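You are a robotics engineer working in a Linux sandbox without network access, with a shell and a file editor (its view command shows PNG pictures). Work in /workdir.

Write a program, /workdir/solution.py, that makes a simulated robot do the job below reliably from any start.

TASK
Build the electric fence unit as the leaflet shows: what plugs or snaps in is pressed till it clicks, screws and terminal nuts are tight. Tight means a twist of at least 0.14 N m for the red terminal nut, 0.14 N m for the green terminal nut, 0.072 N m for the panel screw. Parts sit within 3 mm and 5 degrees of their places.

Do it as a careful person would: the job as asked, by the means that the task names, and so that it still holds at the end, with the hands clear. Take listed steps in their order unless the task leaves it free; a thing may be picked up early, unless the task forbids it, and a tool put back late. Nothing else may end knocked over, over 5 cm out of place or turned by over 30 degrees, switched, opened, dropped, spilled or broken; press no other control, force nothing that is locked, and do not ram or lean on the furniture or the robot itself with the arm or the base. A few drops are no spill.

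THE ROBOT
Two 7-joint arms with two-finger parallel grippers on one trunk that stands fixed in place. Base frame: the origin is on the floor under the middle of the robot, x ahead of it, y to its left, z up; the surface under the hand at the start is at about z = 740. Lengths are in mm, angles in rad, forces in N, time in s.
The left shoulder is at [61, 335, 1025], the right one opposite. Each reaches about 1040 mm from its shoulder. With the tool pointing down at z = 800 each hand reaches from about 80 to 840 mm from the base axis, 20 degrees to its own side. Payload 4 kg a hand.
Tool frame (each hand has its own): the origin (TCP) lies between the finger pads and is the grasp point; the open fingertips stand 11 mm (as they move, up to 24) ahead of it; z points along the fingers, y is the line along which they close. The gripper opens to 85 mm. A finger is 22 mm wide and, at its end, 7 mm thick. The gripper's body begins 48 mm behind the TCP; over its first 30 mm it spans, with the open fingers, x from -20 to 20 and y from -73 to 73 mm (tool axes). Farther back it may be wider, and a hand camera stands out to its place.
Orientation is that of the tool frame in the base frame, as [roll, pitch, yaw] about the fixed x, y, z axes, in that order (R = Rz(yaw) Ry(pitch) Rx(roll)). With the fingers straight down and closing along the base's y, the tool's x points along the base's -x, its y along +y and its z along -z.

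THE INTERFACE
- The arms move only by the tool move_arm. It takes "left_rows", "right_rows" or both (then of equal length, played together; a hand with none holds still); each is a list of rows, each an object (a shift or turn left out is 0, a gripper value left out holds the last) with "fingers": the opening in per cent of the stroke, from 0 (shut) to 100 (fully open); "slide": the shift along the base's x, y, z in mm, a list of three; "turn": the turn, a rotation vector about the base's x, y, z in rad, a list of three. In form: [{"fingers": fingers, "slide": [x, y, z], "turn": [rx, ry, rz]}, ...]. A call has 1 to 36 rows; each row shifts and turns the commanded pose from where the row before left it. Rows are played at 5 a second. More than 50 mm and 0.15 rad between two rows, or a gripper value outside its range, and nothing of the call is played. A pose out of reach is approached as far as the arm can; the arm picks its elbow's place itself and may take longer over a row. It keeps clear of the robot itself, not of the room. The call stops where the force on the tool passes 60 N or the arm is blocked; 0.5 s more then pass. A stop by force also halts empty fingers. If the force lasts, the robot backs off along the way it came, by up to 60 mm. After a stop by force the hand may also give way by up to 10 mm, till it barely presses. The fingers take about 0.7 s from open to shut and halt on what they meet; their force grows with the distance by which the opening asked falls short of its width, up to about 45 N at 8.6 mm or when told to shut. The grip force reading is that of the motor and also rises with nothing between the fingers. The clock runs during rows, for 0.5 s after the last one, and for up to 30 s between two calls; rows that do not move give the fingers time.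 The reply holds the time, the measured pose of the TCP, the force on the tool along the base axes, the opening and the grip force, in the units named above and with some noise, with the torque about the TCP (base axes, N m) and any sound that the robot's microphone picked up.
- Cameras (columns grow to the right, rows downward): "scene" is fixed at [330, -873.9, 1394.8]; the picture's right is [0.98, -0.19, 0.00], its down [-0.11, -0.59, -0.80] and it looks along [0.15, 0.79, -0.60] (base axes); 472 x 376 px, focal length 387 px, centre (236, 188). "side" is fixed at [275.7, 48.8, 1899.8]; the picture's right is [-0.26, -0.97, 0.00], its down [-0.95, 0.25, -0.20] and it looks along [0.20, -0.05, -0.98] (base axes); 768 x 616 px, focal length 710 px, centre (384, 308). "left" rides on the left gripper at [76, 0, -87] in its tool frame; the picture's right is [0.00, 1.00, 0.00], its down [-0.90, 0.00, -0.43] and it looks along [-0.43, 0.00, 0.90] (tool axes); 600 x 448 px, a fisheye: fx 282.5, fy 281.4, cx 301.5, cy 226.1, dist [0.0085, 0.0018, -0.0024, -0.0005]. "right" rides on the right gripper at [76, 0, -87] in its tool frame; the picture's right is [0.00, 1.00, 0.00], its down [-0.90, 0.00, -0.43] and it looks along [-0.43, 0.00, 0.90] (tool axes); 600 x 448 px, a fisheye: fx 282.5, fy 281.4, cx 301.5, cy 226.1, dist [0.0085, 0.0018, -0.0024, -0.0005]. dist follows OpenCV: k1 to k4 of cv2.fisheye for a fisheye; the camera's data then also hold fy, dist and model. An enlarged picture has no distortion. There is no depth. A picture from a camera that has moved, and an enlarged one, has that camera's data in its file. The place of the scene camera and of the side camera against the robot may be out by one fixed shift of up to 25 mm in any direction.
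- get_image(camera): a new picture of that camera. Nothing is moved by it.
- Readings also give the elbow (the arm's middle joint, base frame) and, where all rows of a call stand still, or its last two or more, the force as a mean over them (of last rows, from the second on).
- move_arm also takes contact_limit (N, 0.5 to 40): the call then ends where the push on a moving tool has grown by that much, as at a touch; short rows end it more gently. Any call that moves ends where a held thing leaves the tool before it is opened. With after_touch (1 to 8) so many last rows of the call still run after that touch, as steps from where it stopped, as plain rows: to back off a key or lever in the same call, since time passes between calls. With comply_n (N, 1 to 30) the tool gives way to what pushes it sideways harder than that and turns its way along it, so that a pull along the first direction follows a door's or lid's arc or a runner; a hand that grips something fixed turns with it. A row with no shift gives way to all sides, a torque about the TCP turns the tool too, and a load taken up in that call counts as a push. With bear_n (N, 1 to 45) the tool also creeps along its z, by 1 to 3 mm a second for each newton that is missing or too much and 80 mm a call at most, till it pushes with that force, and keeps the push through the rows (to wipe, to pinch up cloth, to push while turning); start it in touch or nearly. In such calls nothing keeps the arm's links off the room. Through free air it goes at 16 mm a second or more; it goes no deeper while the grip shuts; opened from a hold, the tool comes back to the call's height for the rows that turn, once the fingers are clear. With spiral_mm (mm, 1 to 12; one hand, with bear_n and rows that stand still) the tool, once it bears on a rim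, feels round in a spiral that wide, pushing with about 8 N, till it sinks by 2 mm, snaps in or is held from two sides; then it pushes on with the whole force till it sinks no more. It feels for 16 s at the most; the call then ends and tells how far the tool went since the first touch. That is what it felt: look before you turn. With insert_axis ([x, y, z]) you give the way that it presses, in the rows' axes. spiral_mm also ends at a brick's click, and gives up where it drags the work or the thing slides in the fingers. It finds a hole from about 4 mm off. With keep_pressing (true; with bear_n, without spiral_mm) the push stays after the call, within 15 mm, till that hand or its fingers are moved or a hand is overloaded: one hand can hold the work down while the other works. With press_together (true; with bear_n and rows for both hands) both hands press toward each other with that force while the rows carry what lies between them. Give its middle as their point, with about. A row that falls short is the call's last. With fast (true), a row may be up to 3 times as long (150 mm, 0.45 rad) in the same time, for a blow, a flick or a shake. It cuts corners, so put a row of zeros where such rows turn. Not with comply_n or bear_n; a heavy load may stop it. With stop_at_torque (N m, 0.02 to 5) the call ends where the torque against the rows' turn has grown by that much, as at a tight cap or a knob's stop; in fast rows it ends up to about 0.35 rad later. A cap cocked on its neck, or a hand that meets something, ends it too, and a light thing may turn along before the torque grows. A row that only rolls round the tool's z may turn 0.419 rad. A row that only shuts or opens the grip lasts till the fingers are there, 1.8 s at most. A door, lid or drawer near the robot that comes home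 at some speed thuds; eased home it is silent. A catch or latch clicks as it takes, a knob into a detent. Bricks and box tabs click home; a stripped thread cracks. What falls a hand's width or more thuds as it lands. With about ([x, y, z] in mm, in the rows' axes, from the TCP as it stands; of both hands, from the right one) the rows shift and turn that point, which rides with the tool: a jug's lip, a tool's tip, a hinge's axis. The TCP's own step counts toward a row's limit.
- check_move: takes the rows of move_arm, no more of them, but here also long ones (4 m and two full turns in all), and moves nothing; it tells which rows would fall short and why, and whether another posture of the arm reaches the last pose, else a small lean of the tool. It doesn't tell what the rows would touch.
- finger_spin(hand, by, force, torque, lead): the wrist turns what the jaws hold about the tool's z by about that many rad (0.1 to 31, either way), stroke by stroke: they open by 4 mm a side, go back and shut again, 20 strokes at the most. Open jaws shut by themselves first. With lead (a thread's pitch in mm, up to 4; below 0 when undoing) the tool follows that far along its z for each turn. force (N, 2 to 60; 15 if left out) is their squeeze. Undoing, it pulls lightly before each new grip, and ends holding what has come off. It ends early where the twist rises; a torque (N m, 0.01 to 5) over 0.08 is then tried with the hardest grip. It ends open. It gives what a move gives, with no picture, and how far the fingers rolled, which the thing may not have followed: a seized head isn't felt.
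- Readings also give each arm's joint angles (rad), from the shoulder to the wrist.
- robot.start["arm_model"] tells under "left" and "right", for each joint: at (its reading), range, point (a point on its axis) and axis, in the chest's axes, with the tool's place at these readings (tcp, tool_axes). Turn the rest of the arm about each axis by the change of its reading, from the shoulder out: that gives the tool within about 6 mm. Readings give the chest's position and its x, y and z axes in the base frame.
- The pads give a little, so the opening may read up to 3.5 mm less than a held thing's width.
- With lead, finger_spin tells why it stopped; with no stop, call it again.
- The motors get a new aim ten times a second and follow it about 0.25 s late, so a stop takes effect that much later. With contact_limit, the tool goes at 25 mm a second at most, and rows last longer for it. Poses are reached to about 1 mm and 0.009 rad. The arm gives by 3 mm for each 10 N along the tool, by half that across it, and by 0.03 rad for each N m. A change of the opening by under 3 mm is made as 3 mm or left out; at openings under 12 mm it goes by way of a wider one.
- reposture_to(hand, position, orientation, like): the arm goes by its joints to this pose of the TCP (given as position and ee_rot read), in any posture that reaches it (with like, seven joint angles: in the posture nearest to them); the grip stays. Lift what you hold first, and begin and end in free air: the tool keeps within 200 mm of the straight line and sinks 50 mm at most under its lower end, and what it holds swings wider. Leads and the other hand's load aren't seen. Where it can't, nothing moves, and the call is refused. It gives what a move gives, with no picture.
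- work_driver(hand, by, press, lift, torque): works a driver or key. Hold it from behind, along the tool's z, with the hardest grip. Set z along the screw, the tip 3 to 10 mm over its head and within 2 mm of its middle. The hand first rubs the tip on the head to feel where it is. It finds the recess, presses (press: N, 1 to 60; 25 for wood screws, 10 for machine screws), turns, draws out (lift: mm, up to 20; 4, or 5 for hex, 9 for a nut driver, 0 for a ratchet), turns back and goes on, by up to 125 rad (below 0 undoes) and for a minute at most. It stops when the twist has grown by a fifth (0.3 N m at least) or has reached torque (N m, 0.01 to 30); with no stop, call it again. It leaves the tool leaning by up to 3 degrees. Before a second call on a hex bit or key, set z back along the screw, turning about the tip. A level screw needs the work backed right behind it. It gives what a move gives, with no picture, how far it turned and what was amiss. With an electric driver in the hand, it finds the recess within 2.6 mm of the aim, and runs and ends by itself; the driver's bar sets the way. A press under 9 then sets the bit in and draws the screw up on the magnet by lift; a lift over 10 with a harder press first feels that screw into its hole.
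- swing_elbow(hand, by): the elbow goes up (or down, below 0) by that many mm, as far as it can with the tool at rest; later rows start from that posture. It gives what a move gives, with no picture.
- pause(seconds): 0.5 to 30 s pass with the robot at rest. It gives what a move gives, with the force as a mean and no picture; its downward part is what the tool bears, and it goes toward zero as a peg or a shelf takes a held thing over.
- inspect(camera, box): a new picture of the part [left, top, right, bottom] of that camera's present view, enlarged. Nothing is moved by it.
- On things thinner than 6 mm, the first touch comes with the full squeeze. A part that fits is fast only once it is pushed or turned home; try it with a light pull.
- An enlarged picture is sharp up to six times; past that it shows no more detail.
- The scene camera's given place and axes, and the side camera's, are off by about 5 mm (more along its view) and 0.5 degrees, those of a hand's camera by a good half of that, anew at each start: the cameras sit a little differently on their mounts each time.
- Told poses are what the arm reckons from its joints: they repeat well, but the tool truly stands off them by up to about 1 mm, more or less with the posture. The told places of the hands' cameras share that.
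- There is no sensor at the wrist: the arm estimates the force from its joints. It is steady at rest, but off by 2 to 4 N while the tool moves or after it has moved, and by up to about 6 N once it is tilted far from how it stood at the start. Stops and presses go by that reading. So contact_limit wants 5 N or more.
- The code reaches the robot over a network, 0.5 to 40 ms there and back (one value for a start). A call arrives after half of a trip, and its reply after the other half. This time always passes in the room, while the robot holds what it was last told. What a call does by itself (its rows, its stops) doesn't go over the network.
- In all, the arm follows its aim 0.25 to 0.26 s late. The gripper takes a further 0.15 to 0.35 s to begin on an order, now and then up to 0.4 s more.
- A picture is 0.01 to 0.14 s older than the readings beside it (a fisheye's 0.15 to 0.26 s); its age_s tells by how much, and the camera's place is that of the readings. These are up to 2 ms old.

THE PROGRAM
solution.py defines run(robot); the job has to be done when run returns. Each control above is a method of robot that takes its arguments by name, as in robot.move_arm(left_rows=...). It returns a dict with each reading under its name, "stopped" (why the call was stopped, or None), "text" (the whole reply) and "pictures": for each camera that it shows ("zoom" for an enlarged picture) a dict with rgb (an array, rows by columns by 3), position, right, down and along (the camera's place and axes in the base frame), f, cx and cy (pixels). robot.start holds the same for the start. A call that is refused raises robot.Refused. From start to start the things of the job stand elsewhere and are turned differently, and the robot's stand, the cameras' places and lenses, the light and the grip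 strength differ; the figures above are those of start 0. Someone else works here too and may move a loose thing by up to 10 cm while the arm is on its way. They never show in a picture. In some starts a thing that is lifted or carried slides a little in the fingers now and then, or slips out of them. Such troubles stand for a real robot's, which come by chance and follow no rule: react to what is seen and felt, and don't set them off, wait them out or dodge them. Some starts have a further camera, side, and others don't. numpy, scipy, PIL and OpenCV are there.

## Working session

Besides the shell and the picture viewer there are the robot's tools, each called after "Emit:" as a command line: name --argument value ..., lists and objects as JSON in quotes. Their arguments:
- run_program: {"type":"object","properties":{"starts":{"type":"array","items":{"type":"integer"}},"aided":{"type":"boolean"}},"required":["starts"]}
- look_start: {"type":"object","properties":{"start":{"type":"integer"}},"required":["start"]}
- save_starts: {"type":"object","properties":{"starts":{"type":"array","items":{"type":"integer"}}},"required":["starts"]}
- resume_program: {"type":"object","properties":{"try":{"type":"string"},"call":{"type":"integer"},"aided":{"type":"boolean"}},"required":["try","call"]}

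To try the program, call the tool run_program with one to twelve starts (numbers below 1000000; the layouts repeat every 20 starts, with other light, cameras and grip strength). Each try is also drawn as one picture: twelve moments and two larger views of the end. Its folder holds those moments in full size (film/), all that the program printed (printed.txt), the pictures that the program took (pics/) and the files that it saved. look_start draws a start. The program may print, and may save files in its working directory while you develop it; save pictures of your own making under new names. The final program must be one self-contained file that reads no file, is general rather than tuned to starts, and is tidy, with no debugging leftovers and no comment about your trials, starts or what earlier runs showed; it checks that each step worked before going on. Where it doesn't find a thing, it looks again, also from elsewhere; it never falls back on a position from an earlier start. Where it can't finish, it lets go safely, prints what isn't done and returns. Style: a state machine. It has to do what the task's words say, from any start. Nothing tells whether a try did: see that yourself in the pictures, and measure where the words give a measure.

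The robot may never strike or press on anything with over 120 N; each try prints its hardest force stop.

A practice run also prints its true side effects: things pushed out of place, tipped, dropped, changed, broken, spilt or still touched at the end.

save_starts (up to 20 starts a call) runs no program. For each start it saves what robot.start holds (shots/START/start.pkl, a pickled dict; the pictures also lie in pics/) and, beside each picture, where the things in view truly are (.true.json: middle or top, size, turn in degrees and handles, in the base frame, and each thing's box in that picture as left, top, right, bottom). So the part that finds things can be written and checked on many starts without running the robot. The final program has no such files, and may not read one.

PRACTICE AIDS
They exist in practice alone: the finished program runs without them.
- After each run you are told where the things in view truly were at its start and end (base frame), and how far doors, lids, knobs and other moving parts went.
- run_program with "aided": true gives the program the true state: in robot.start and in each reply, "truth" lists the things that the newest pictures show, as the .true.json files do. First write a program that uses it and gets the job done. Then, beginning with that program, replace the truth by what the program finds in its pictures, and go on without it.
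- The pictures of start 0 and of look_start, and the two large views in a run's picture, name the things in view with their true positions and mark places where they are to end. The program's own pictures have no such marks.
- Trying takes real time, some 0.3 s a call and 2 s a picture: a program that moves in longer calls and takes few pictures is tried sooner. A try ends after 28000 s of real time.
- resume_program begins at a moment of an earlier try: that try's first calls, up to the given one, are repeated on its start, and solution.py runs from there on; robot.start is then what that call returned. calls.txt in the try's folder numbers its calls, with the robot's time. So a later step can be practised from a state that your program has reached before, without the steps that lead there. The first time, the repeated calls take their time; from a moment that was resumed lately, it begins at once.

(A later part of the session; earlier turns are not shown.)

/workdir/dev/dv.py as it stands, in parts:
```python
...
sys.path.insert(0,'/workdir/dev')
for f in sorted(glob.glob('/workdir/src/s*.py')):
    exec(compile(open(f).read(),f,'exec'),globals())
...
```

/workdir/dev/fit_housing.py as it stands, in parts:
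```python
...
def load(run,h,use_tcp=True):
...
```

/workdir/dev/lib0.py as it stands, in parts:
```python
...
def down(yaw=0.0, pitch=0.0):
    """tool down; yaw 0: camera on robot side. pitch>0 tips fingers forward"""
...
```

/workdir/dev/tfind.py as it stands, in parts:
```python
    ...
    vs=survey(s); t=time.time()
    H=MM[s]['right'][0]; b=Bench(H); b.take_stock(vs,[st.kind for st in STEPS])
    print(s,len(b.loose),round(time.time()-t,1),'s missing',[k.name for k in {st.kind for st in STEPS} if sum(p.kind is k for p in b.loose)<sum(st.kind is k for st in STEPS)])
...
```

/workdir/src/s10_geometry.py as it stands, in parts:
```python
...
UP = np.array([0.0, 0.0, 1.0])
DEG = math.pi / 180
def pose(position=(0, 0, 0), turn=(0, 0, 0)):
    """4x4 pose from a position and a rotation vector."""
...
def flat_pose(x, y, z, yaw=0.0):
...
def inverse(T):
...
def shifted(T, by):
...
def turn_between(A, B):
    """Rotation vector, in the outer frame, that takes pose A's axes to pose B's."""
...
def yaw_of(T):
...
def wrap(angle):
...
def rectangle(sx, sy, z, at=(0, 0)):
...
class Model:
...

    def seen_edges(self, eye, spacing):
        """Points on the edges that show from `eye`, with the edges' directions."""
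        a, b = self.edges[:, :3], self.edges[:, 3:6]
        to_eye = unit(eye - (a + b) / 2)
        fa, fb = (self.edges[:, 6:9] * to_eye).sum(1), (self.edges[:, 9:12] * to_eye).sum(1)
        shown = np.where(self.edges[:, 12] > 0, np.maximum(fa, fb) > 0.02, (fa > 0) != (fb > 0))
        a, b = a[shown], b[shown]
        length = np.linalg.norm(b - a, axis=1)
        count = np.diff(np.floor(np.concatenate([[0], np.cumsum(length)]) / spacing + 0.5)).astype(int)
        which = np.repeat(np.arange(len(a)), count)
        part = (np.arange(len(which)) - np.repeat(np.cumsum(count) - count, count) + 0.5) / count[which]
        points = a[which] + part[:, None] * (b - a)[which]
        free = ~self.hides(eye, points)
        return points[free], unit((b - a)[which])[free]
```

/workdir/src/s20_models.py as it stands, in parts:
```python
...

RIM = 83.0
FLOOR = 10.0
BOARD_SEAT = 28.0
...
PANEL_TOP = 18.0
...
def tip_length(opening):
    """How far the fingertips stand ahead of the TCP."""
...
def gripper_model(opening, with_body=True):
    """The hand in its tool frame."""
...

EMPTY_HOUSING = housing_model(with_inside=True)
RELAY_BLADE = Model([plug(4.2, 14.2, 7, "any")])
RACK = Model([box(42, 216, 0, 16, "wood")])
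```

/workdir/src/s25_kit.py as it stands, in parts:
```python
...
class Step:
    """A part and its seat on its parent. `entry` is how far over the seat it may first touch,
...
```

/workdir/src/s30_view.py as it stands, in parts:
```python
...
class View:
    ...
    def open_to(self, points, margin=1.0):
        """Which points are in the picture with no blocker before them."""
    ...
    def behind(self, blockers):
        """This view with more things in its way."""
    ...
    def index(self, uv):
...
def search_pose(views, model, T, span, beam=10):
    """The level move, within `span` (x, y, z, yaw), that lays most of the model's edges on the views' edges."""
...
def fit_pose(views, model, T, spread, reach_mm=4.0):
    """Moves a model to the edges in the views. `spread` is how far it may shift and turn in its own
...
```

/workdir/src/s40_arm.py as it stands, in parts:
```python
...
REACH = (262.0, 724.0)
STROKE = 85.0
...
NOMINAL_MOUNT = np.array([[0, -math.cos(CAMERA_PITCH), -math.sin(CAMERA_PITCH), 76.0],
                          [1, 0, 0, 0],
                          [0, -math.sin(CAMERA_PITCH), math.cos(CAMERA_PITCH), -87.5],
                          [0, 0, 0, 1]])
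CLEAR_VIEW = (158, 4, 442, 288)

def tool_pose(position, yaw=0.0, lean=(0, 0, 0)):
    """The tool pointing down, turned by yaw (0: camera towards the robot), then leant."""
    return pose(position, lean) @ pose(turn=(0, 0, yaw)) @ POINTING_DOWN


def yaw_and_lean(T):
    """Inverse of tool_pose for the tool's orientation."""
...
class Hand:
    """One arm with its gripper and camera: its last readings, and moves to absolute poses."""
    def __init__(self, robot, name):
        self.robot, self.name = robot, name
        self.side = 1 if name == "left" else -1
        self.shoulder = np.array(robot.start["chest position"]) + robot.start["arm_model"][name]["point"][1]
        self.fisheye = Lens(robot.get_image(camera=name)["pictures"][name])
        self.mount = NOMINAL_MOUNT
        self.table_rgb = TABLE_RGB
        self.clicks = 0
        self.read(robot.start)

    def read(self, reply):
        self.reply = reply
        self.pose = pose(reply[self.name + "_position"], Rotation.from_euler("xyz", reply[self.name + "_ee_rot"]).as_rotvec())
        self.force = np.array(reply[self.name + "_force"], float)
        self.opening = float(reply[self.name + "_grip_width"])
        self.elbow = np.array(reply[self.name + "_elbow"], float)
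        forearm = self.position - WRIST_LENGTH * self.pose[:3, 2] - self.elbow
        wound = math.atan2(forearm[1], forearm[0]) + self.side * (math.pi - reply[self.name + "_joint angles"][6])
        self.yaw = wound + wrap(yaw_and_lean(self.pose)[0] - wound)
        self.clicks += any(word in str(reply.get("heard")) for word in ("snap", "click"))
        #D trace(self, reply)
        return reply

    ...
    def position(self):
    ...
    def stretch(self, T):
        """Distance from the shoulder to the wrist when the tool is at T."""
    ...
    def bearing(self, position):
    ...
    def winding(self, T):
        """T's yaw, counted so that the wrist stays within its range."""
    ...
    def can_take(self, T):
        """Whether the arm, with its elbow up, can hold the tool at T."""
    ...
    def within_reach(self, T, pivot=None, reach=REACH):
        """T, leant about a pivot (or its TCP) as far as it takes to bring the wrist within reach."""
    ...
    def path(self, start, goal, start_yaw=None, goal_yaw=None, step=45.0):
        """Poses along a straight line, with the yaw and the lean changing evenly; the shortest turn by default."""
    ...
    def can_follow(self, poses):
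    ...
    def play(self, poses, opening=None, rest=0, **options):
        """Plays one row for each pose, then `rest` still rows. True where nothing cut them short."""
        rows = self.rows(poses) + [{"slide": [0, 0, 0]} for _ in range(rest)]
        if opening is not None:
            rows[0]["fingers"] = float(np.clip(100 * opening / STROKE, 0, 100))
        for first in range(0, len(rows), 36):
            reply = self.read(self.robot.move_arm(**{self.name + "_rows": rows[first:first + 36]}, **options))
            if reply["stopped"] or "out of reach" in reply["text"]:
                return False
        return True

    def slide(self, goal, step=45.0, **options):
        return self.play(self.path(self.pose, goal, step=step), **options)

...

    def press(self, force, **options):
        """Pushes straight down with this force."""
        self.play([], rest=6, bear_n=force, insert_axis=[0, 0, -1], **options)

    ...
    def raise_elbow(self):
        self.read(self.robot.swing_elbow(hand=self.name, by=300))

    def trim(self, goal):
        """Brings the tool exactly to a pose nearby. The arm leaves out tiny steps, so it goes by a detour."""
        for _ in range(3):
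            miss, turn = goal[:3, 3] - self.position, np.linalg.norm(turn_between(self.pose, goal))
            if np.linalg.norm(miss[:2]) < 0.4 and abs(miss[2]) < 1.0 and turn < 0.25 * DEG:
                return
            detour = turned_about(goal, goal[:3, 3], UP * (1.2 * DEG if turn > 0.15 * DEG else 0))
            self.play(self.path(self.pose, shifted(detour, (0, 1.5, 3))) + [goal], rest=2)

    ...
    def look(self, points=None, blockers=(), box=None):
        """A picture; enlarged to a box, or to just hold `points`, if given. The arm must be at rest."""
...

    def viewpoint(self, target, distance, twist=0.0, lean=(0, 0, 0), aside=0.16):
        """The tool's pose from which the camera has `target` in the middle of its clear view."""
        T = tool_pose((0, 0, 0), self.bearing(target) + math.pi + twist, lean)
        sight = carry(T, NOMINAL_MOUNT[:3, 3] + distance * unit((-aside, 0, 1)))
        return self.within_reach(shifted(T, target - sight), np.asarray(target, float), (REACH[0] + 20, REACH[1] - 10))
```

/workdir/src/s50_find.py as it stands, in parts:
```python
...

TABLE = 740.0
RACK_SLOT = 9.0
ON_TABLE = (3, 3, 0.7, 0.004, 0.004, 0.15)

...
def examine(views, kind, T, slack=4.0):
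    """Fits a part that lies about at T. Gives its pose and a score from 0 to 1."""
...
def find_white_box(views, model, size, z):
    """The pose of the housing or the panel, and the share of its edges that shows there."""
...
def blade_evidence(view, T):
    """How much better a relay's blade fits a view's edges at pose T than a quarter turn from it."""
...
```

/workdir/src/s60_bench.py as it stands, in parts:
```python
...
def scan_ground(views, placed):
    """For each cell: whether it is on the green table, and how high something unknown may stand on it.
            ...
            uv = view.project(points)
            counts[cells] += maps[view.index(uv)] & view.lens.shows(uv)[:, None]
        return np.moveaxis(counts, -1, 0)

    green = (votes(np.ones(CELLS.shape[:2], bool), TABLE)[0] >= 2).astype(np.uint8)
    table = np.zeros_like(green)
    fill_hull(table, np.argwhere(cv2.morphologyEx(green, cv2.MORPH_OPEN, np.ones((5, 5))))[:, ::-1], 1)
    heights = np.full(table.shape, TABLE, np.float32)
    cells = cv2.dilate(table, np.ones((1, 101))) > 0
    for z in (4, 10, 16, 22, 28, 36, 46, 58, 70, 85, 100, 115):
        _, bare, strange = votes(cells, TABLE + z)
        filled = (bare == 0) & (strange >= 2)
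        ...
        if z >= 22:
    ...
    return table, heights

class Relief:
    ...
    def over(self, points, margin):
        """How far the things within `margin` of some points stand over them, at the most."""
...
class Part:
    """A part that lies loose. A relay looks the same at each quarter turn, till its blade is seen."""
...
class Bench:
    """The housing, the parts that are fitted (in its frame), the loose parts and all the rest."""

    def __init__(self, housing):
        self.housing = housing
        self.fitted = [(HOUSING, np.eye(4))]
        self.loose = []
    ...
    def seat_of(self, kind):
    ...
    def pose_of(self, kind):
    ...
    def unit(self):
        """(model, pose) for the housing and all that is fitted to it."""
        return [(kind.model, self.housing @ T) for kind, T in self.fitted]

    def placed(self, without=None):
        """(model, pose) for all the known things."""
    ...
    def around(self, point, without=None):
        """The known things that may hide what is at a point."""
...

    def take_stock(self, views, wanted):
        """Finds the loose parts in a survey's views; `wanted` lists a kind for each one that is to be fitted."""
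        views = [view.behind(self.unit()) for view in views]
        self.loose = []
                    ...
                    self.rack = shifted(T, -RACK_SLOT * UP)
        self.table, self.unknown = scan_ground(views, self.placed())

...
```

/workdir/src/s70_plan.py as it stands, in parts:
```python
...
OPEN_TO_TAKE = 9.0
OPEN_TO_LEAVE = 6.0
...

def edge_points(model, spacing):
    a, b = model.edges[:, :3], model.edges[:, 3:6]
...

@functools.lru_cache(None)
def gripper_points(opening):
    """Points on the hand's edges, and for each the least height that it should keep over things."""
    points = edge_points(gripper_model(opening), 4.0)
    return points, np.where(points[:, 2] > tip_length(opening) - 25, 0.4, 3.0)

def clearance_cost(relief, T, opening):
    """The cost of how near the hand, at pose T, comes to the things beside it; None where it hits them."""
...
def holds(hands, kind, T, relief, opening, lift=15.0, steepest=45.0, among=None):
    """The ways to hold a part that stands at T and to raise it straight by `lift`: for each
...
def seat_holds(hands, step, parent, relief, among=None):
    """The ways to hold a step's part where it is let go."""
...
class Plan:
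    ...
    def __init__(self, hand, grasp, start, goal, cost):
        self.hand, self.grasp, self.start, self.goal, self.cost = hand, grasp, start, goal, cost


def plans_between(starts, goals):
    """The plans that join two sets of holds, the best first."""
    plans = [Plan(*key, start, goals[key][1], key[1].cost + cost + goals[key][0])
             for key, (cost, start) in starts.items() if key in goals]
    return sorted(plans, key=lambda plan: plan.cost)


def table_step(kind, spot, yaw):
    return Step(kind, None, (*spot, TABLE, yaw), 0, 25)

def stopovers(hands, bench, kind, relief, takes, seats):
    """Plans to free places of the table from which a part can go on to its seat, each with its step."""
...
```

View /workdir/pics/m.png

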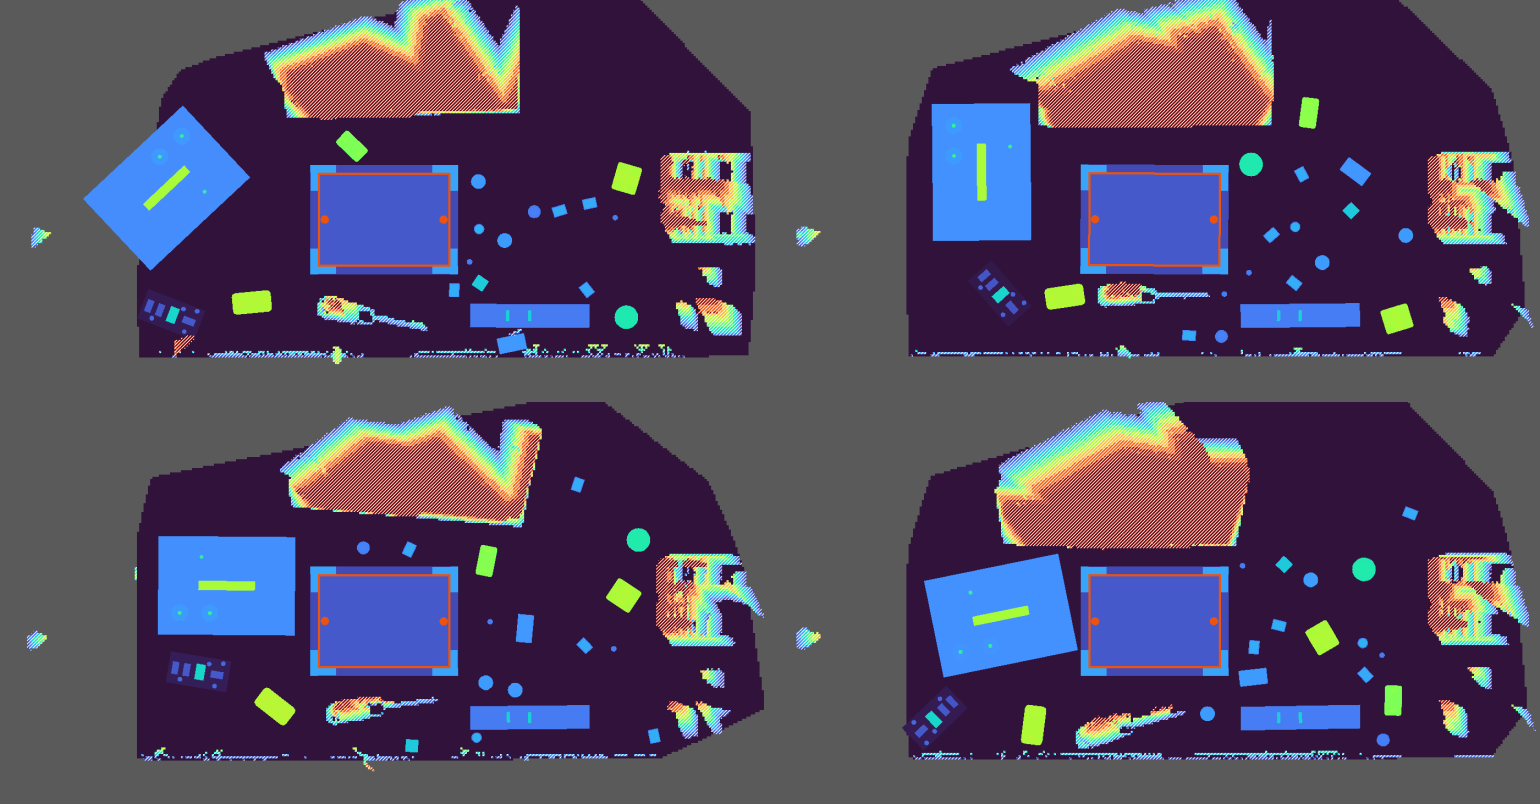

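```bash
cd /workdir && python3 - <<'E'
p='/workdir/src/s60_bench.py'; s=open(p).read()
s=s.replace("cells = cv2.dilate(table, np.ones((1, 101))) > 0","cells = cv2.dilate(cv2.erode(table, np.ones((7, 7))), np.ones((1, 101))) > 0")
s=s.replace('''    def take_stock(self, views, wanted):
        """Finds the loose parts in a survey's views; `wanted` lists a kind for each one that is to be fitted."""
''','''    def take_stock(self, views, wide_views, wanted):
        """Finds the loose parts in a survey's views; `wanted` lists a kind for each one that is to be fitted."""
''')
s=s.replace("scan_ground(views, self.placed())","scan_ground(views + wide_views, self.placed())")
s=s.replace('''    def __init__(self, housing):
        self.housing = housing
''','''    def __init__(self):
        self.housing = None
''')
s=s.replace("return [(kind.model, self.housing @ T) for kind, T in self.fitted]","return [] if self.housing is None else [(kind.model, self.housing @ T) for kind, T in self.fitted]")
open(p,'w').write(s)

p='/workdir/src/s40_arm.py'; s=open(p).read()
s=s.replace('''def tool_pose(position''','''class Setback(Exception):
    """Something did not go as it should; the message says what."""


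def tool_pose(position''')
i=s.index('    def slide('); j=s.index('    def press(')
s=s[:i]+'''    def go(self, poses, opening=None, **options):
        """Plays poses that must all be reached."""
        if not self.play(poses, opening, **options):
            raise Setback(f"the {self.name} hand was stopped: {self.reply['stopped'] or 'out of reach'}")

    def column(self, T, start, end, step):
        """Poses straight over T, from one height of the TCP (left out) to another."""
        heights = np.linspace(start, end, math.ceil(abs(end - start) / step) + 1)[1:]
        reach = (min(REACH[0], self.stretch(T)) - 3, max(REACH[1], self.stretch(T)) + 3)
        return [self.within_reach(shifted(T, (z - T[2, 3]) * UP), reach=reach) for z in heights]

    def rise(self, by, step=20.0):
        self.go(self.column(self.pose, self.position[2], self.position[2] + by, step))

    def descend(self, goal, slow=0.0, limit=9.0):
        """Goes straight down to a pose, gently over the last `slow` mm. False where it touches something first."""
        top = self.position[2]
        near = min(goal[2, 3] + slow, top)
        poses = self.column(goal, top, near, 5.0) + self.column(goal, near, goal[2, 3], 1.5)
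        return top < goal[2, 3] + 0.5 or self.play(poses, contact_limit=limit)

    def fly(self, goal, relief, opening=None, load=None):
        """Goes to a pose, or as near over it as is clear of the things on the table; first up, if need be.
        `load` are points of what the hand holds, in the tool's frame."""
        widths = {round(self.opening), round(self.opening if opening is None else opening)}
        points = np.vstack([gripper_points(width)[0][::2] for width in widths] + ([] if load is None else [load]))

        def raised(T, level):
            return self.within_reach(shifted(T, max(level - T[2, 3], 0) * UP))

        def across(start, level, step):
            end = raised(goal, level)
            return self.path(start, end, self.yaw, self.winding(end), step)

        level = min(self.position[2], goal[2, 3])
        while level < TABLE + 400:
            start = raised(self.pose, level)
            lack = 10 + max(relief.over(carry(T, points), 12) for T in [start, *across(start, level, 15)])
            if lack <= 0:
                break
            level += max(lack, 5)
        if level > self.position[2] + 1:
            self.rise(level - self.position[2], 30)
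        self.go(across(self.pose, level, 45 if load is None else 30), opening, rest=2)

'''+s[j:]
s=s.replace('''        """Brings the tool exactly to a pose nearby. The arm leaves out tiny steps, so it goes by a detour."""
        for _ in range(3):
''','''        """Brings the tool exactly over a pose nearby. The arm leaves out tiny steps, so it goes by a detour."""
        goal = self.within_reach(shifted(goal, max(self.position[2] - goal[2, 3], 0) * UP), reach=(REACH[0] - 3, REACH[1] + 3))
        for _ in range(3):
''')
s=s.replace("self.play(self.path(self.pose, shifted(detour, (0, 1.5, 3))) + [goal], rest=2)","self.go(self.path(self.pose, shifted(detour, (0, 1.5, 3)), step=15) + [goal], rest=2)")
s=s.replace('''    def viewpoint(''','''    def look_at(self, model, T, border, blockers=()):
        """An enlarged picture of a model at a pose, with a border round it."""
        corners = itertools.product(*zip(model.low - (border, border, 0), model.high + (border, border, 0)))
        return self.look(carry(T, list(corners)), blockers)

    def viewpoint(''')
open(p,'w').write(s)

p='/workdir/src/s70_plan.py'; s=open(p).read()
i=s.index('def edge_points'); j=s.index('def clearance_cost')
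blk=s[i:j]; s=s[:i]+s[j:]
s+='''

def side_viewpoints(hands, relief, target):
    """(hand, pose) pairs from which a camera has a clear view of a point near the table, from low down."""
    found = []
    for distance, hand, twist in itertools.product((220, 280, 340), hands, np.arange(-7, 8) * 0.37):
        azimuth = hand.bearing(target) + twist
        T = hand.viewpoint(target, distance, twist, 0.74 * np.array([-math.sin(azimuth), math.cos(azimuth), 0]), 0.42)
        way = unit(carry(T, hand.mount[:3, 3]) - target)
        if 0.25 < way[2] < 0.5 and hand.can_take(T):
            sight = target + way * np.arange(15, distance, 3)[:, None]
            if relief.over(sight, 6) < 0 and relief.over(carry(T, gripper_points(STROKE)[0]), 12) < -10:
                found.append((distance / 100 + abs(abs(twist) - 1.7) + hands.index(hand) * 3, hand, T))
    return [(hand, T) for _, hand, T in sorted(found, key=lambda option: option[0])]
'''
open(p,'w').write(s)

p='/workdir/src/s20_models.py'; s=open(p).read()
k=blk.index('@functools')
s=s.replace('EMPTY_HOUSING =',blk[k:].replace('edge_points(gripper_model(opening), 4.0)','gripper_model(opening).edge_points(4.0)')+'EMPTY_HOUSING =')
s=s.replace('RIM = 83.0\n','TABLE = 740.0\nRIM = 83.0\n')
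open(p,'w').write(s)
p='/workdir/src/s10_geometry.py'; s=open(p).read()
s=s.replace('''    def seen_edges(''','''    def edge_points(self, spacing):
        """The corners, and points along all the edges."""
        lines = [np.linspace(a, b, math.ceil(np.linalg.norm(b - a) / spacing) + 1)
                 for a, b in zip(self.edges[:, :3], self.edges[:, 3:6])]
        return np.unique(np.round(np.vstack([self.corners, *lines]), 1), axis=0)

    def seen_edges(''')
open(p,'w').write(s)
p='/workdir/src/s50_find.py'; s=open(p).read()
s=s.replace('TABLE = 740.0\n','')
s+='''

def fit_in_hand(view, kind, T):
    """The pose of a held part that is thought to be at T, and the share of its edges that shows there.
    One camera tells little of how far off a small part is, so that is weighed against T."""
    model, spin = kind.model, 0.03 if kind.symmetry else 0
    found, _ = search_pose([view], model, T, (3, 3, 0, spin))
    found, share = fit_pose([view], model, found, (2, 2, 2, 0.015, 0.015, spin), 1.5)
    middle = carry(found, model.middle)
    way, moved = unit(middle - view.eye), middle - carry(T, model.middle)
    by_size = 0.15 * np.linalg.norm(middle - view.eye) / np.sort(kind.size)[1]
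    by_grasp = 0.5 + max(np.linalg.norm(np.cross(way, moved)) - 1, 0)
    #D note('  in hand', moved, 'size cue', round(by_size, 2), 'turn', turn_between(T, found) / DEG, round(share, 2))
    return shifted(found, -way * moved[2] / way[2] * by_size ** 2 / (by_size ** 2 + by_grasp ** 2)), share
'''
open(p,'w').write(s)
E
cat > src/s80_job.py <<'E'
# ----------------------------------------------------------------------------
# The job: a state machine. Each state is a method that returns the next one.
# ----------------------------------------------------------------------------

LOOKOUTS = ((600, 0), (600, 170), (600, -170), (480, 80), (720, 80))
CALIBRATION_VIEWS = ((290, 0.0, 0.0), (290, 1.3, 0.0), (270, -1.3, -0.1), (250, -2.7, -0.3))
SURVEY_GRID = ((-140, 60), (30, 60), (190, 60), (190, 240), (30, 240), (-140, 240), (-140, 430), (30, 430), (190, 430))
SURVEY_SHIFTS = ((0, 0), (-50, 80), (20, -50))
TRIES_A_STEP = 6


class Job:
    def __init__(self, robot):
        self.robot = robot
        self.right, self.left = self.hands = Hand(robot, "right"), Hand(robot, "left")
        self.hand = self.left
        self.bench = Bench()
        self.relief = self.bench.relief()
        self.todo = list(STEPS)
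        self.setbacks = 0
        self.part = self.plan = self.step = self.turn = self.held = self.home = None
        self.surveys = self.alignments = 0
        self.failed_grasps = []

    def run(self, state=None):
        state = state or self.locate
        while state is not None:
            try:
                #D note('==', state.__name__, self.todo[0].kind.name if self.todo else '', job=self)
                state = state()
            except (Setback, self.robot.Refused) as setback:
                print(f"{state.__name__}: {setback}")
                #D note('SETBACK', setback)
                self.setbacks += 1
                state = self.recover if self.setbacks < TRIES_A_STEP else self.stop

    # Moves that the states share

    def park(self):
        place = (300, 540 * self.hand.side, TABLE + 320)
        self.hand.fly(tool_pose(place, self.hand.bearing(place) + math.pi), self.relief, STROKE)

    def use(self, hand):
        """Makes this the working hand, with the other one out of its way."""
        if hand is not self.hand:
            self.park()
            self.hand = hand
        return hand

    def nearest_hand(self, point):
        """The hand that has a point better within its reach; the working one where they are about equal."""
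        return min(self.hands, key=lambda hand: np.linalg.norm(point - hand.shoulder) - 60 * (hand is self.hand))

    def view_housing(self, distance, twist=0.0, lean=0.0):
        hand, housing = self.hand, self.bench.housing
        hand.fly(hand.viewpoint(carry(housing, RIM * UP), distance, twist, (0, lean, 0)), self.relief, STROKE)
        return hand.look(carry(housing, rectangle(200, 270, RIM)))

    def find_parent(self, step, load=()):
        """Measures anew where a step's parent is, as the unit has some play in its fixture. Gives the views."""
        bench, parent = self.bench, step.parent
        T = bench.pose_of(parent)
        blockers = [*load, *((model, at) for model, at in bench.unit() if model is not parent.model)]
        views = [self.hand.look(None, blockers), self.hand.look_at(step.kind.model, T @ step.seat, 25, blockers)]
        useful = views[:1] if parent is HOUSING else views
        T, _ = search_pose(useful, parent.model, T, (5, 5, 0, 0.02))
        T, share = fit_pose(useful, parent.model, T, (2, 2, 0.5, 0.002, 0.002, 0.01), 1.5)
        #D note('  parent', (T - bench.pose_of(parent))[:3, 3], round(yaw_of(T) / DEG, 2), round(share, 2)); keep(self, 'parent', views, [(parent.model, T)])
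        if share < 0.25:
            raise Setback(f"the {parent.name} is not seen where it should be")
        bench.housing = flat_pose(*(T @ inverse(bench.seat_of(parent)))[:2, 3], TABLE, yaw_of(T))
        return T, views

    def proud(self):
        """How far the held part still is over its seat."""
        return self.hand.position[2] - self.home[2, 3]

    # Getting to know the table

    def locate(self):
        """Finds the housing."""
        hand, views = self.use(self.right), []
        for place in LOOKOUTS:
            hand.fly(hand.viewpoint(np.array([*place, TABLE]), 450, 0, (0, -0.2, 0)), self.relief, STROKE)
            views.append(hand.look())
            if len(views) > 1:
                T, share = find_white_box(views, EMPTY_HOUSING, (170, 240), RIM)
                #D note('housing', None if T is None else (T[:3, 3], yaw_of(T) / DEG), share); keep(self, 'locate', views, [] if T is None else [(EMPTY_HOUSING, T)])
                if share > 0.45:
                    self.bench.housing = flat_pose(*T[:2, 3], TABLE, yaw_of(T))
                    self.relief = self.bench.relief()
                    return self.calibrate
        print("The housing is not to be seen.")
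        return self.stop

    def calibrate(self):
        """Measures, on the housing, how each camera sits on its hand."""
        for hand in self.hands:
            self.use(hand)
            views = [self.view_housing(distance, twist * hand.side, lean) for distance, twist, lean in CALIBRATION_VIEWS]
            housing, mount, error = calibrate(views, self.bench.housing)
            #D note('calibrated', housing[:3, 3], yaw_of(housing) / DEG, mount[:3, 3], round(error, 2)); keep(self, 'calib', views, [(HOUSING.model, housing)])
            if error > 2:
                raise Setback(f"the {hand.name} camera's views of the housing differ by {error:.1f} mm")
            self.bench.housing, hand.mount = housing, mount
        return self.survey

    def survey(self):
        """Looks over the table on both sides of the housing, and notes all that stands there."""
        shift = SURVEY_SHIFTS[self.surveys % len(SURVEY_SHIFTS)]
        self.surveys += 1
        views, wide_views = [], []
        for hand in sorted(self.hands, key=lambda hand: hand is not self.hand):
            self.use(hand)
            for x, y in np.add(SURVEY_GRID, shift):
                target = self.bench.housing[:3, 3] + (x, y * hand.side, 0)
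                hand.fly(hand.viewpoint(target, 370), self.relief, STROKE)
                views.append(hand.look(box=CLEAR_VIEW))
                wide_views.append(hand.look())
        self.bench.take_stock(views, wide_views, [step.kind for step in self.todo])
        self.relief = self.bench.relief()
        #D keep(self, 'survey', views + wide_views, None)
        return self.choose

    # Taking a part

    def choose(self):
        """Picks the part for the next step."""
        if not self.todo:
            return self.stop
        kind = self.todo[0].kind
        parts = [part for part in self.bench.loose if part.kind is kind]
        if not parts:
            if self.surveys >= len(SURVEY_SHIFTS):
                print(f"No {kind.name} is to be seen.")
                return self.stop
            return self.survey
        seat = carry(self.bench.pose_of(self.todo[0].parent), self.todo[0].seat[:3, 3])
        self.part = min(parts, key=lambda part: np.linalg.norm(part.pose[:3, 3] - seat))
        return self.sight

    def sight(self):
        """Looks at the part from above, to be sure of its place."""
        part, kind = self.part, self.part.kind
        middle = carry(part.pose, kind.model.middle)
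        hand = self.use(self.nearest_hand(middle))
        hand.fly(hand.viewpoint(middle, 200 + 0.7 * kind.size.max()), self.relief, STROKE)
        view = hand.look_at(kind.model, part.pose, 20, self.bench.around(middle, part))
        T, score = examine([view], kind, part.pose)
        #D note('  sight', (T - part.pose)[:3, 3], round(wrap(yaw_of(T) - yaw_of(part.pose)) / DEG, 1), round(score, 2)); keep(self, 'sight', [view], [(kind.model, T)])
        if score < 0.3:
            raise Setback(f"the {kind.name} is no longer where it was")
        part.pose = T
        return self.prepare if part.turn_known else self.orient

    def orient(self):
        """Looks under the relay from the side, to see which way its blade runs."""
        part, evidence, taken = self.part, 0.0, []
        hands = sorted(self.hands, key=lambda hand: hand is not self.hand)
        for hand, T in side_viewpoints(hands, self.bench.relief(part), carry(part.pose, 4 * UP)):
            if len(taken) == 3 or abs(evidence) > 6:
                break
            if any(np.linalg.norm(turn_between(T, other)) < 0.5 for other in taken):
                continue
            self.use(hand)
            if hand.can_follow(hand.path(hand.pose, T, hand.yaw, hand.winding(T))):
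                hand.fly(T, self.relief, STROKE)
                view = hand.look_at(RELAY.model, part.pose, 8, self.bench.around(part.pose[:3, 3], part))
                found, _ = fit_pose([view], RELAY.model, part.pose, (1, 1, 1, 0, 0, 0.02), 2.0)
                evidence += blade_evidence(view, found)
                taken.append(T)
                #D note('  blade', round(evidence, 1)); keep(self, 'blade', [view], [(RELAY.model, found)])
        if evidence < 0:
            part.pose = part.pose @ flat_pose(0, 0, 0, math.pi / 2)
        part.turn_known = True
        return self.prepare

    def prepare(self):
        """Chooses the hand and the grasp: to the seat at one go if it can be done, else to a better place first."""
        part, step, relief = self.part, self.todo[0], self.bench.relief(self.part)
        parent = self.bench.pose_of(step.parent)
        takes = holds(self.hands, part.kind, part.pose, relief, OPEN_TO_TAKE)
        seats = seat_holds(self.hands, step, parent, relief)
        direct = sorted(plans_between(takes, seats),
                        key=lambda plan: plan.cost + 0.5 * (plan.hand is not self.hand) + 2 * self.failed_grasps.count(plan.grasp))
        options = itertools.chain(((plan, step) for plan in direct[:8]),
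                                  stopovers(self.hands, self.bench, part.kind, relief, takes, seats))
        #D note('  holds', len(takes), len(seats), len(direct))
        for plan, step in options:
            hand = self.use(plan.hand)
            if hand.can_follow(plan.route()):
                self.plan, self.step = plan, step
                seat = step.seat if step.parent is None else parent @ step.seat
                self.turn = flat_pose(0, 0, 0, yaw_of(inverse(seat) @ plan.goal))
                #D note('  plan', hand.name, 'direct' if step.parent else ('via', step.seat[:2, 3]), 'cost', round(plan.cost, 1), 'grasp', round(plan.grasp.cost, 1), plan.grasp.width, 'lean', yaw_and_lean(plan.start @ plan.grasp.tool)[1] / DEG, yaw_and_lean(plan.goal @ plan.grasp.tool)[1] / DEG)
                return self.approach
            #D note('  cannot follow', hand.name, round(plan.cost, 1))
        raise Setback(f"no hand can take the {part.kind.name} to its seat")

    def approach(self):
        """Brings the open fingers over the part, looks once more, and lowers them round it."""
        hand, part, plan, kind = self.hand, self.part, self.plan, self.part.kind
        if kind is PANEL:
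            T, share = fit_pose([self.view_housing(290, hand.twist(plan.goal @ plan.grasp.tool))], HOUSING.model,
                                self.bench.housing, (2, 2, 0.5, 0.002, 0.002, 0.01), 2.0)
            if share < 0.4:
                raise Setback("the housing is not seen where it should be")
            self.bench.housing = T
        tool = plan.start @ plan.grasp.tool
        top = carry(part.pose, kind.model.corners)[:, 2].max()
        hover = shifted(tool, (top + 30 + tip_length(plan.grasp.width) - tool[2, 3]) * UP)
        hand.fly(hover, self.relief, plan.grasp.width + OPEN_TO_TAKE)
        view = hand.look_at(kind.model, part.pose, 15, self.bench.around(part.pose[:3, 3], part))
        if view.open_to(carry(part.pose, kind.model.corners)).mean() > 0.5:
            T, score = examine([view], kind, plan.start, 3.0)
            #D note('  hover', (T - plan.start)[:3, 3], round(wrap(yaw_of(T) - yaw_of(plan.start)) / DEG, 1), round(score, 2)); keep(self, 'hover', [view], [(kind.model, T)])
            if score < 0.25:
                raise Setback(f"the {kind.name} is no longer where it was")
            plan.start = flat_pose(*T[:2, 3], plan.start[2, 3], yaw_of(T))
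            tool = plan.start @ plan.grasp.tool
        hand.trim(tool)
        if not hand.descend(tool, 6):
            self.failed_grasps.append(plan.grasp)
            raise Setback(f"the fingers met something beside the {kind.name}")
        return self.take

    def take(self):
        """Shuts the fingers on the part and lifts it."""
        hand, plan = self.hand, self.plan
        if not -3.5 < hand.grip(0) - plan.grasp.width < 2.5:
            self.failed_grasps.append(plan.grasp)
            raise Setback(f"the fingers shut to {hand.opening:.1f} mm on the {self.part.kind.name}")
        self.held = inverse(hand.pose) @ plan.start
        self.bench.loose.remove(self.part)
        self.relief = self.bench.relief()
        self.alignments = 0
        hand.rise(15, 8)
        return self.carry

    # Fitting it

    def seat_pose(self, parent=None):
        """Where the held part is to go."""
        step = self.step
        if step.parent is None:
            return step.seat @ self.turn
        return (self.bench.pose_of(step.parent) if parent is None else parent) @ step.seat @ self.turn

    def carry(self):
        """Brings the part over its seat."""
        hand, step = self.hand, self.step
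        hover = shifted(self.seat_pose() @ inverse(self.held), (step.hover + step.proud) * UP)
        hand.fly(hover, self.relief, load=carry(self.held, step.kind.model.edge_points(6.0)))
        if not hand.descend(hover):
            raise Setback(f"the hand was stopped over the {step.kind.name}'s seat: {hand.reply['stopped']}")
        return self.align

    def align(self):
        """Measures how the part sits in the fingers and where its seat is, and lines the two up."""
        hand, step, kind = self.hand, self.step, self.step.kind
        self.alignments += 1
        hand.go([], rest=1)
        T = hand.pose @ self.held
        view = hand.look() if kind is PANEL else hand.look_at(kind.model, T, 7)
        T, share = fit_in_hand(view, kind, view.tool @ self.held)
        #D keep(self, 'held', [view], [(kind.model, T)])
        if share < 0.3:
            raise Setback(f"the {kind.name} is not seen in the fingers")
        self.held = inverse(view.tool) @ T
        parent = None
        if step.parent is not None and kind is not PANEL:
            parent, _ = self.find_parent(step, [(kind.model, T)])
        self.home = self.seat_pose(parent) @ inverse(self.held)
        hand.trim(self.home)
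        return self.insert

    def insert(self):
        """Lowers the part till it touches, feels for its seat if need be, and presses it home."""
        hand, step = self.hand, self.step
        hand.clicks = 0
        hand.descend(shifted(self.home, (step.proud - 3) * UP), step.entry + 7, 7)
        #D note('  touch', round(self.proud(), 1))
        if step.parent is None:
            return self.release
        force = 28 if step.snaps else 6 if step.thread else 10
        for spiral in (2.5, 5.0) if self.proud() < step.proud + step.entry + 3 else ():
            if self.proud() > step.proud + 3:
                hand.press(max(force, 10), spiral_mm=spiral)
            hand.press(force)
            #D note('  pressed', round(self.proud(), 1), hand.clicks, hand.position - self.home[:3, 3])
            if step.snaps and not hand.clicks and self.proud() < 3:
                hand.press(force + 10)
            if hand.clicks if step.snaps else self.proud() < step.proud + 2.5:
                return self.release
        hand.rise(max(step.hover + step.proud - self.proud(), 5), 8)
        if self.alignments < 3:
            return self.align
        self.failed_grasps.append(self.plan.grasp)
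        raise Setback(f"the {step.kind.name} does not go into its seat")

    def release(self):
        """Lets go and draws the fingers straight up."""
        hand, step = self.hand, self.step
        hand.grip(self.plan.grasp.width + OPEN_TO_LEAVE)
        self.held = None
        if step.parent is None:
            self.part.pose = self.seat_pose()
            self.bench.loose.append(self.part)
        else:
            self.bench.fitted.append((step.kind, self.bench.seat_of(step.parent) @ step.seat))
        self.relief = self.bench.relief()
        hand.rise(step.hover + 5, 12)
        return self.sight if step.parent is None else self.tighten if step.thread else self.verify

    def tighten(self):
        """Runs a screw or a nut down its thread with the fingers, with the hand that can stand straightest over it."""
        step, grip, thread = self.step, self.step.kind.grips[0], self.step.thread
        tips = grip.point[2] - grip.depths[0]
        at_panel = step.seat[2, 3] + tips < PANEL_TOP + 3

        def tool_over(hand, parent):
            point = carry(parent @ step.seat, (0, 0, grip.point[2]))
            T = tool_pose(point + (tip_length(grip.width) - grip.depths[0]) * UP, hand.bearing(point) + math.pi)
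            return hand.within_reach(T, point, (REACH[0], REACH[1] - 3))

        parent = self.bench.pose_of(step.parent)
        hand = self.use(min(self.hands, key=lambda hand: 0.02 * (hand is not self.hand)
                            + np.linalg.norm(yaw_and_lean(tool_over(hand, parent))[1])))
        hand.fly(shifted(tool_over(hand, parent), 45 * UP), self.relief, grip.width + OPEN_TO_TAKE)
        parent, _ = self.find_parent(step)
        tool = tool_over(hand, parent)
        hand.trim(tool)
        if at_panel:
            if hand.descend(shifted(tool, -3 * UP), 10, 6) or hand.position[2] > tool[2, 3] + 4:
                raise Setback(f"the fingers do not reach the panel beside the {step.kind.name}")
            lowest = hand.position[2] + 0.8
            #D note('  panel felt', round(hand.position[2] - tool[2, 3], 1))
            hand.rise(4)
        else:
            lowest = tool[2, 3]
            if not hand.descend(shifted(tool, thread.length * UP), 6):
                raise Setback(f"the fingers met something beside the {step.kind.name}")
        hand.grip(0)
        hand.press(6)
        turned = 0.0
        for _ in range(9):
            lead = float(np.clip((hand.position[2] - lowest) / 3, 0.02, thread.pitch))
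            reply = hand.spin(by=19, force=20, torque=thread.torque, lead=lead)
            turned += reply["fingers rolled"]
            #D note('  spin', round(lead, 2), reply['fingers rolled'], round(turned, 1), 'over lowest', round(hand.position[2] - lowest, 1))
            if "twist" in str(reply["stopped"]) and reply["fingers rolled"] < 0.15:
                break
        else:
            raise Setback(f"the {step.kind.name} does not get tight")
        hand.grip(grip.width + OPEN_TO_TAKE)
        hand.rise(45)
        hand.raise_elbow()
        return self.verify

    def verify(self):
        """Looks whether the part sits in its seat."""
        hand, step, kind = self.hand, self.step, self.step.kind
        if kind is PANEL:
            seat = self.bench.pose_of(PANEL)
            view = self.view_housing(300)
        else:
            hand.fly(shifted(hand.pose, 15 * UP), self.relief)
            last = self.bench.fitted.pop()
            parent, (_, view) = self.find_parent(step)
            self.bench.fitted.append(last)
            seat = parent @ step.seat
            view = view.behind([(step.parent.model, parent)])
        spin = 0.05 if kind.symmetry else 0
        T, _ = search_pose([view], kind.model, seat, (4, 4, 0, spin))
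        T, share = fit_pose([view], kind.model, T, (2, 2, 0.3, 0.01, 0.01, spin), 1.5)
        #D note('  verify', kind.name, (T - seat)[:3, 3], turn_between(seat, T) / DEG, round(share, 2)); keep(self, 'verify', [view], [(kind.model, T)])
        self.todo.pop(0)
        self.setbacks = self.surveys = 0
        self.failed_grasps = []
        return self.choose

    # When things go wrong

    def recover(self):
        """Gets the hand free and clear, and goes back to looking."""
        hand = self.hand
        if self.bench.housing is None or any(hand.mount is NOMINAL_MOUNT for hand in self.hands):
            return self.locate
        hand.go([], rest=2)
        if self.held is not None and abs(hand.opening - self.plan.grasp.width) < 3.5:
            self.step, self.turn = Step(self.step.kind, None, (0, 0, 0), 0, 25), self.plan.start
            return self.carry
        self.held = None
        if self.plan is not None:
            hand.grip(max(hand.opening, self.plan.grasp.width + OPEN_TO_LEAVE))
        return self.survey

    def stop(self):
        """Takes the hands clear, and says what is not done."""
        try:
            self.park()
        except (Setback, self.robot.Refused) as setback:
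            print(f"stop: {setback}")
        if self.todo:
            print("Not fitted: " + ", ".join(step.kind.name for step in self.todo) + ".")
        else:
            print("The fence unit is built.")


def run(robot):
    Job(robot).run()
E
python3 - <<'E'
p='/workdir/src/s70_plan.py'; s=open(p).read()
s=s.replace('''        self.hand, self.grasp, self.start, self.goal, self.cost = hand, grasp, start, goal, cost
''','''        self.hand, self.grasp, self.start, self.goal, self.cost = hand, grasp, start, goal, cost

    def route(self):
        """The tool's way, roughly, from where it is now."""
        hand, poses = self.hand, []
        last, yaw = hand.pose, hand.yaw
        for T in (self.start @ self.grasp.tool, self.goal @ self.grasp.tool):
            above = hand.within_reach(shifted(T, 100 * UP))
            poses += hand.path(last, above, yaw, hand.winding(above))[::-1][::4][::-1] + [T, above]
            last, yaw = above, hand.winding(above)
        return poses
''')
open(p,'w').write(s)
E
cat > dev/dbg.py <<'E'
import pickle, time as _time, traceback, base64, zlib
np.set_printoptions(precision=2, suppress=True, linewidth=200)
_D = dict(t=0.0, n=0, t0=_time.time())
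def _log(*a):
    with open('log.txt', 'a') as f: print(*a, file=f)
def _state(job):
    b = job.bench
    return dict(housing=b.housing, fitted=[(k.name, T) for k, T in b.fitted], loose=[(p.kind.name, p.pose, p.turn_known) for p in b.loose], rack=b.rack,
                table=b.table, unknown=b.unknown, todo=len(job.todo), hand=job.hand.name, t=_D['t'], hands={h.name: (h.mount, h.table_rgb, h.shoulder) for h in job.hands})
def note(*a, job=None):
    _log(f"{_D['t']:.0f}", *a, *([f'[real {_time.time()-_D["t0"]:.0f}]'] if job and a[1] == 'choose' else []))
    if job is not None and a[1] == 'choose':
        open(f"state_{_D['t']:06.1f}_{len(STEPS)-len(job.todo):02d}.z", 'wb').write(zlib.compress(pickle.dumps(_state(job))))
def trace(h, r):
    _D['t'] = r.get('time', _D['t'])
    extra = {k: v for k, v in r.items() if v is not None and not k.startswith(('left_', 'right_', 'chest', 'arm_')) and k not in ('text', 'pictures', 'time') and 'joints allow' not in k}
    _log(f"      ~{_D['t']:.1f}", h.name[0], h.position.round(1), 'F', h.force, 'w', h.opening, 'tw', round(h.twist(h.pose), 1), 'q7', r[h.name + '_joint angles'][6], extra or '')
def keep(job, name, views, items):
    for v in views:
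        _D['n'] += 1
        f = f"v{_D['n']:03d}_{name}_{job.todo[0].kind.name.replace(' ', '')}"
        pickle.dump(dict(jpg=cv2.imencode('.jpg', v.rgb, [1, 96])[1], lens=vars(v.lens), tool=v.tool, camera=v.camera, table_rgb=v.table_rgb, opening=job.hand.opening,
                         items=[(_name(m), T) for m, T in items or []], blockers=[(_name(m), T) for m, T in v.blockers], held=job.held), open(f + '.vw', 'wb'))
def _kinds(): return {k.name: k for k in globals().values() if isinstance(k, Kind)}
def _name(m):
    for k in _kinds().values():
        if k.model is m: return k.name
    return 'rack' if m is RACK else 'empty' if m is EMPTY_HOUSING else 'fingers'
RESUME = None
def run(robot):
    try:
        if RESUME is None: return Job(robot).run()
        st = pickle.loads(zlib.decompress(base64.b64decode(RESUME))); K = _kinds()
        class R:
            def __init__(s): s.start = dict(robot.start); s.start.setdefault('arm_model', {n: {'point': [None, v[2] - np.array(robot.start['chest position'])]} for n, v in st['hands'].items()})
            def __getattr__(s, k): return getattr(robot, k)
        job = Job(R()); b = job.bench
        b.housing, b.rack, b.table, b.unknown = st['housing'], st['rack'], st['table'], st['unknown']
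        b.fitted = [(K[n], T) for n, T in st['fitted']]
        for n, T, known in st['loose']: b.loose.append(Part(K[n], T)); b.loose[-1].turn_known = known
        for h in job.hands:
            h.mount, h.table_rgb, _ = st['hands'][h.name]
            if h.name == st['hand']: job.hand = h
        job.todo = job.todo[len(STEPS) - st['todo']:][:RESUME_STEPS]; job.relief = b.relief(); job.run(job.choose)
    except Exception:
        _log(traceback.format_exc()); raise
E
cat > dev/build.py <<'E'
"""build.py [-d] [-r STATEFILE NSTEPS] [tails]: -d enables the '#D ' lines and adds dev/dbg.py"""
import sys,glob,re,base64,os
args=sys.argv[1:]; dbg='-d' in args; args=[a for a in args if a!='-d']; tail=''
if '-r' in args:
    i=args.index('-r'); f=glob.glob(args[i+1])[0]; n=int(args[i+2]); del args[i:i+3]; dbg=True
    tail=f"\nRESUME = {base64.b64encode(open(f,'rb').read())!r}\nRESUME_STEPS = {n}\n"
    t=float(os.path.basename(f).split('_')[1]); calls=[l.split() for l in open(os.path.dirname(f)+'/calls.txt')]
    print('resume at call',[c[0] for c in calls if c[-1] in('move_arm','swing_elbow') and float(c[1])<=t+0.06][-1])
mods=sorted(glob.glob('/workdir/src/s*.py'))
src='\n\n'.join(open(f).read().strip('\n')+'\n' for f in mods)
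src=re.sub(r'(?m)^( *)#D ',r'\1',src) if dbg else re.sub(r'(?m)^ *#D .*\n','',src)
for t in (['dbg'] if dbg else [])+args: src+='\n\n'+open(f'/workdir/dev/{t}.py').read()
src+=tail
open('/workdir/solution.py','w').write(src); compile(src,'solution.py','exec'); print(len(src.splitlines()),'lines')
E
cat > dev/tplan.py <<'E'
from dv import *
import time
K={k.name:k for k in list(globals().values()) if isinstance(k,Kind)}
def fake(name):
    h=Hand.__new__(Hand); h.name=name; h.side=1 if name=='left' else -1; h.shoulder=np.array([61,335*h.side,1025.]); h.mount=NOMINAL_MOUNT; return h
hands=[fake('right'),fake('left')]
def plan_all(b,verbose=True):
    out=[]
    for st in STEPS:
        t=time.time(); parent=b.pose_of(st.parent)
        part=min((p for p in b.loose if p.kind is st.kind),key=lambda p:np.linalg.norm(p.pose[:3,3]-carry(parent,st.seat[:3,3])))
        r=b.relief(part); takes=holds(hands,st.kind,part.pose,r,OPEN_TO_TAKE); seats=seat_holds(hands,st,parent,r); d=plans_between(takes,seats)
        if d: p=d[0]; s=f'{p.hand.name[0]}{p.cost:.0f}/{np.linalg.norm(yaw_and_lean(p.goal@p.grasp.tool)[1])/DEG:.0f}'
        else:
            o=next(stopovers(hands,b,st.kind,r,takes,seats),None); s=f'NONE({len(takes)},{len(seats)})' if o is None else f'via{o[0].cost:.0f}'
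        if st.kind is RELAY: s+=f' sv{len(side_viewpoints(hands,r,carry(part.pose,4*UP)))}'
        out.append(f'{st.kind.name[:4]}:{s}'+(f'[{time.time()-t:.0f}s]' if time.time()-t>4 else ''))
        b.loose.remove(part); b.fitted.append((st.kind,b.seat_of(st.parent)@st.seat))
    print(' '.join(out))
if __name__=='__main__':
  for s in map(int,sys.argv[1:]):
    H,loose,rack,table,unk=pickle.load(open(f'/workdir/dev/found{s}.pk','rb'))
    b=Bench(); b.housing=H; b.loose=[Part(K[n],T) for n,T in loose]; b.rack=rack; b.table=table; b.unknown=unk
    print(s,H[:2,3].round(),end=' '); plan_all(b)
E
sed -i 's/b=Bench(H); b.take_stock(vs,/b=Bench(); b.housing=H; b.take_stock(vs,[],/' dev/tfind.py; cd dev; (python3 tfind.py 22 23 24 25 & python3 tfind.py 26 29 30 20; wait); time python3 tplan.py 20 21 28 30
```

```text
22 20 10.8 s missing []
23 20 9.7 s missing []
24 20 11.3 s missing []
25 20 10.3 s missing []
26 20 11.4 s missing []
29 20 11.0 s missing []
30 20 11.3 s missing []
20 20 11.2 s missing []
20 [590. -50.] tran:r5/6 capa:NONE(0,22) batt:l3/0 boar:l0/0 sire:r8/30 rela:r0/0 sv23 red :r2/0 yell:r1/0 pane:l1/0 scre:r1/0 scre:r0/0 red :r1/0 blac:via1 blac:r0/0 blac:r2/0 knob:r0/0 lamp:r0/0 disp:r1/0 red :r1/0 gree:r0/0
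21 [640. 100.] tran:r4/6 capa:via7 batt:l2/0 boar:l0/0 sire:l11/20 rela:r3/12 sv27 red :l2/0 yell:l2/0 pane:l1/0 scre:l0/0 scre:r1/0 red :l1/0 blac:NONE(396,0) blac:NONE(333,0) blac:r2/0 knob:l0/0 lamp:r1/0 disp:via7 red :r3/12 gree:r2/6
28 [691. 100.] tran:via0 capa:via0 batt:l2/0 boar:l1/0 sire:via2 rela:via5 sv15 red :l2/0 yell:l2/0 pane:l1/0 scre:r8/30 scre:r2/6 red :via5 blac:l1/0 blac:r5/12 blac:r3/6 knob:r1/0 lamp:r1/0 disp:l2/0 red :r4/20 gree:l3/12
30 [690. -50.] tran:r9/6 capa:NONE(26,0) batt:NONE(158,0) boar:l1/0 sire:NONE(99,0) rela:l1/0 sv34 red :r2/0 yell:r1/0 pane:NONE(12,44) scre:l1/0 scre:r1/0 red :r6/6 blac:r2/0 blac:r1/0 blac:r5/12 knob:r1/0 lamp:r1/0 disp:r5/12 red :r3/12 gree:r2/6
real	0m29.653s
user	0m32.108s
sys	0m0.208s
```

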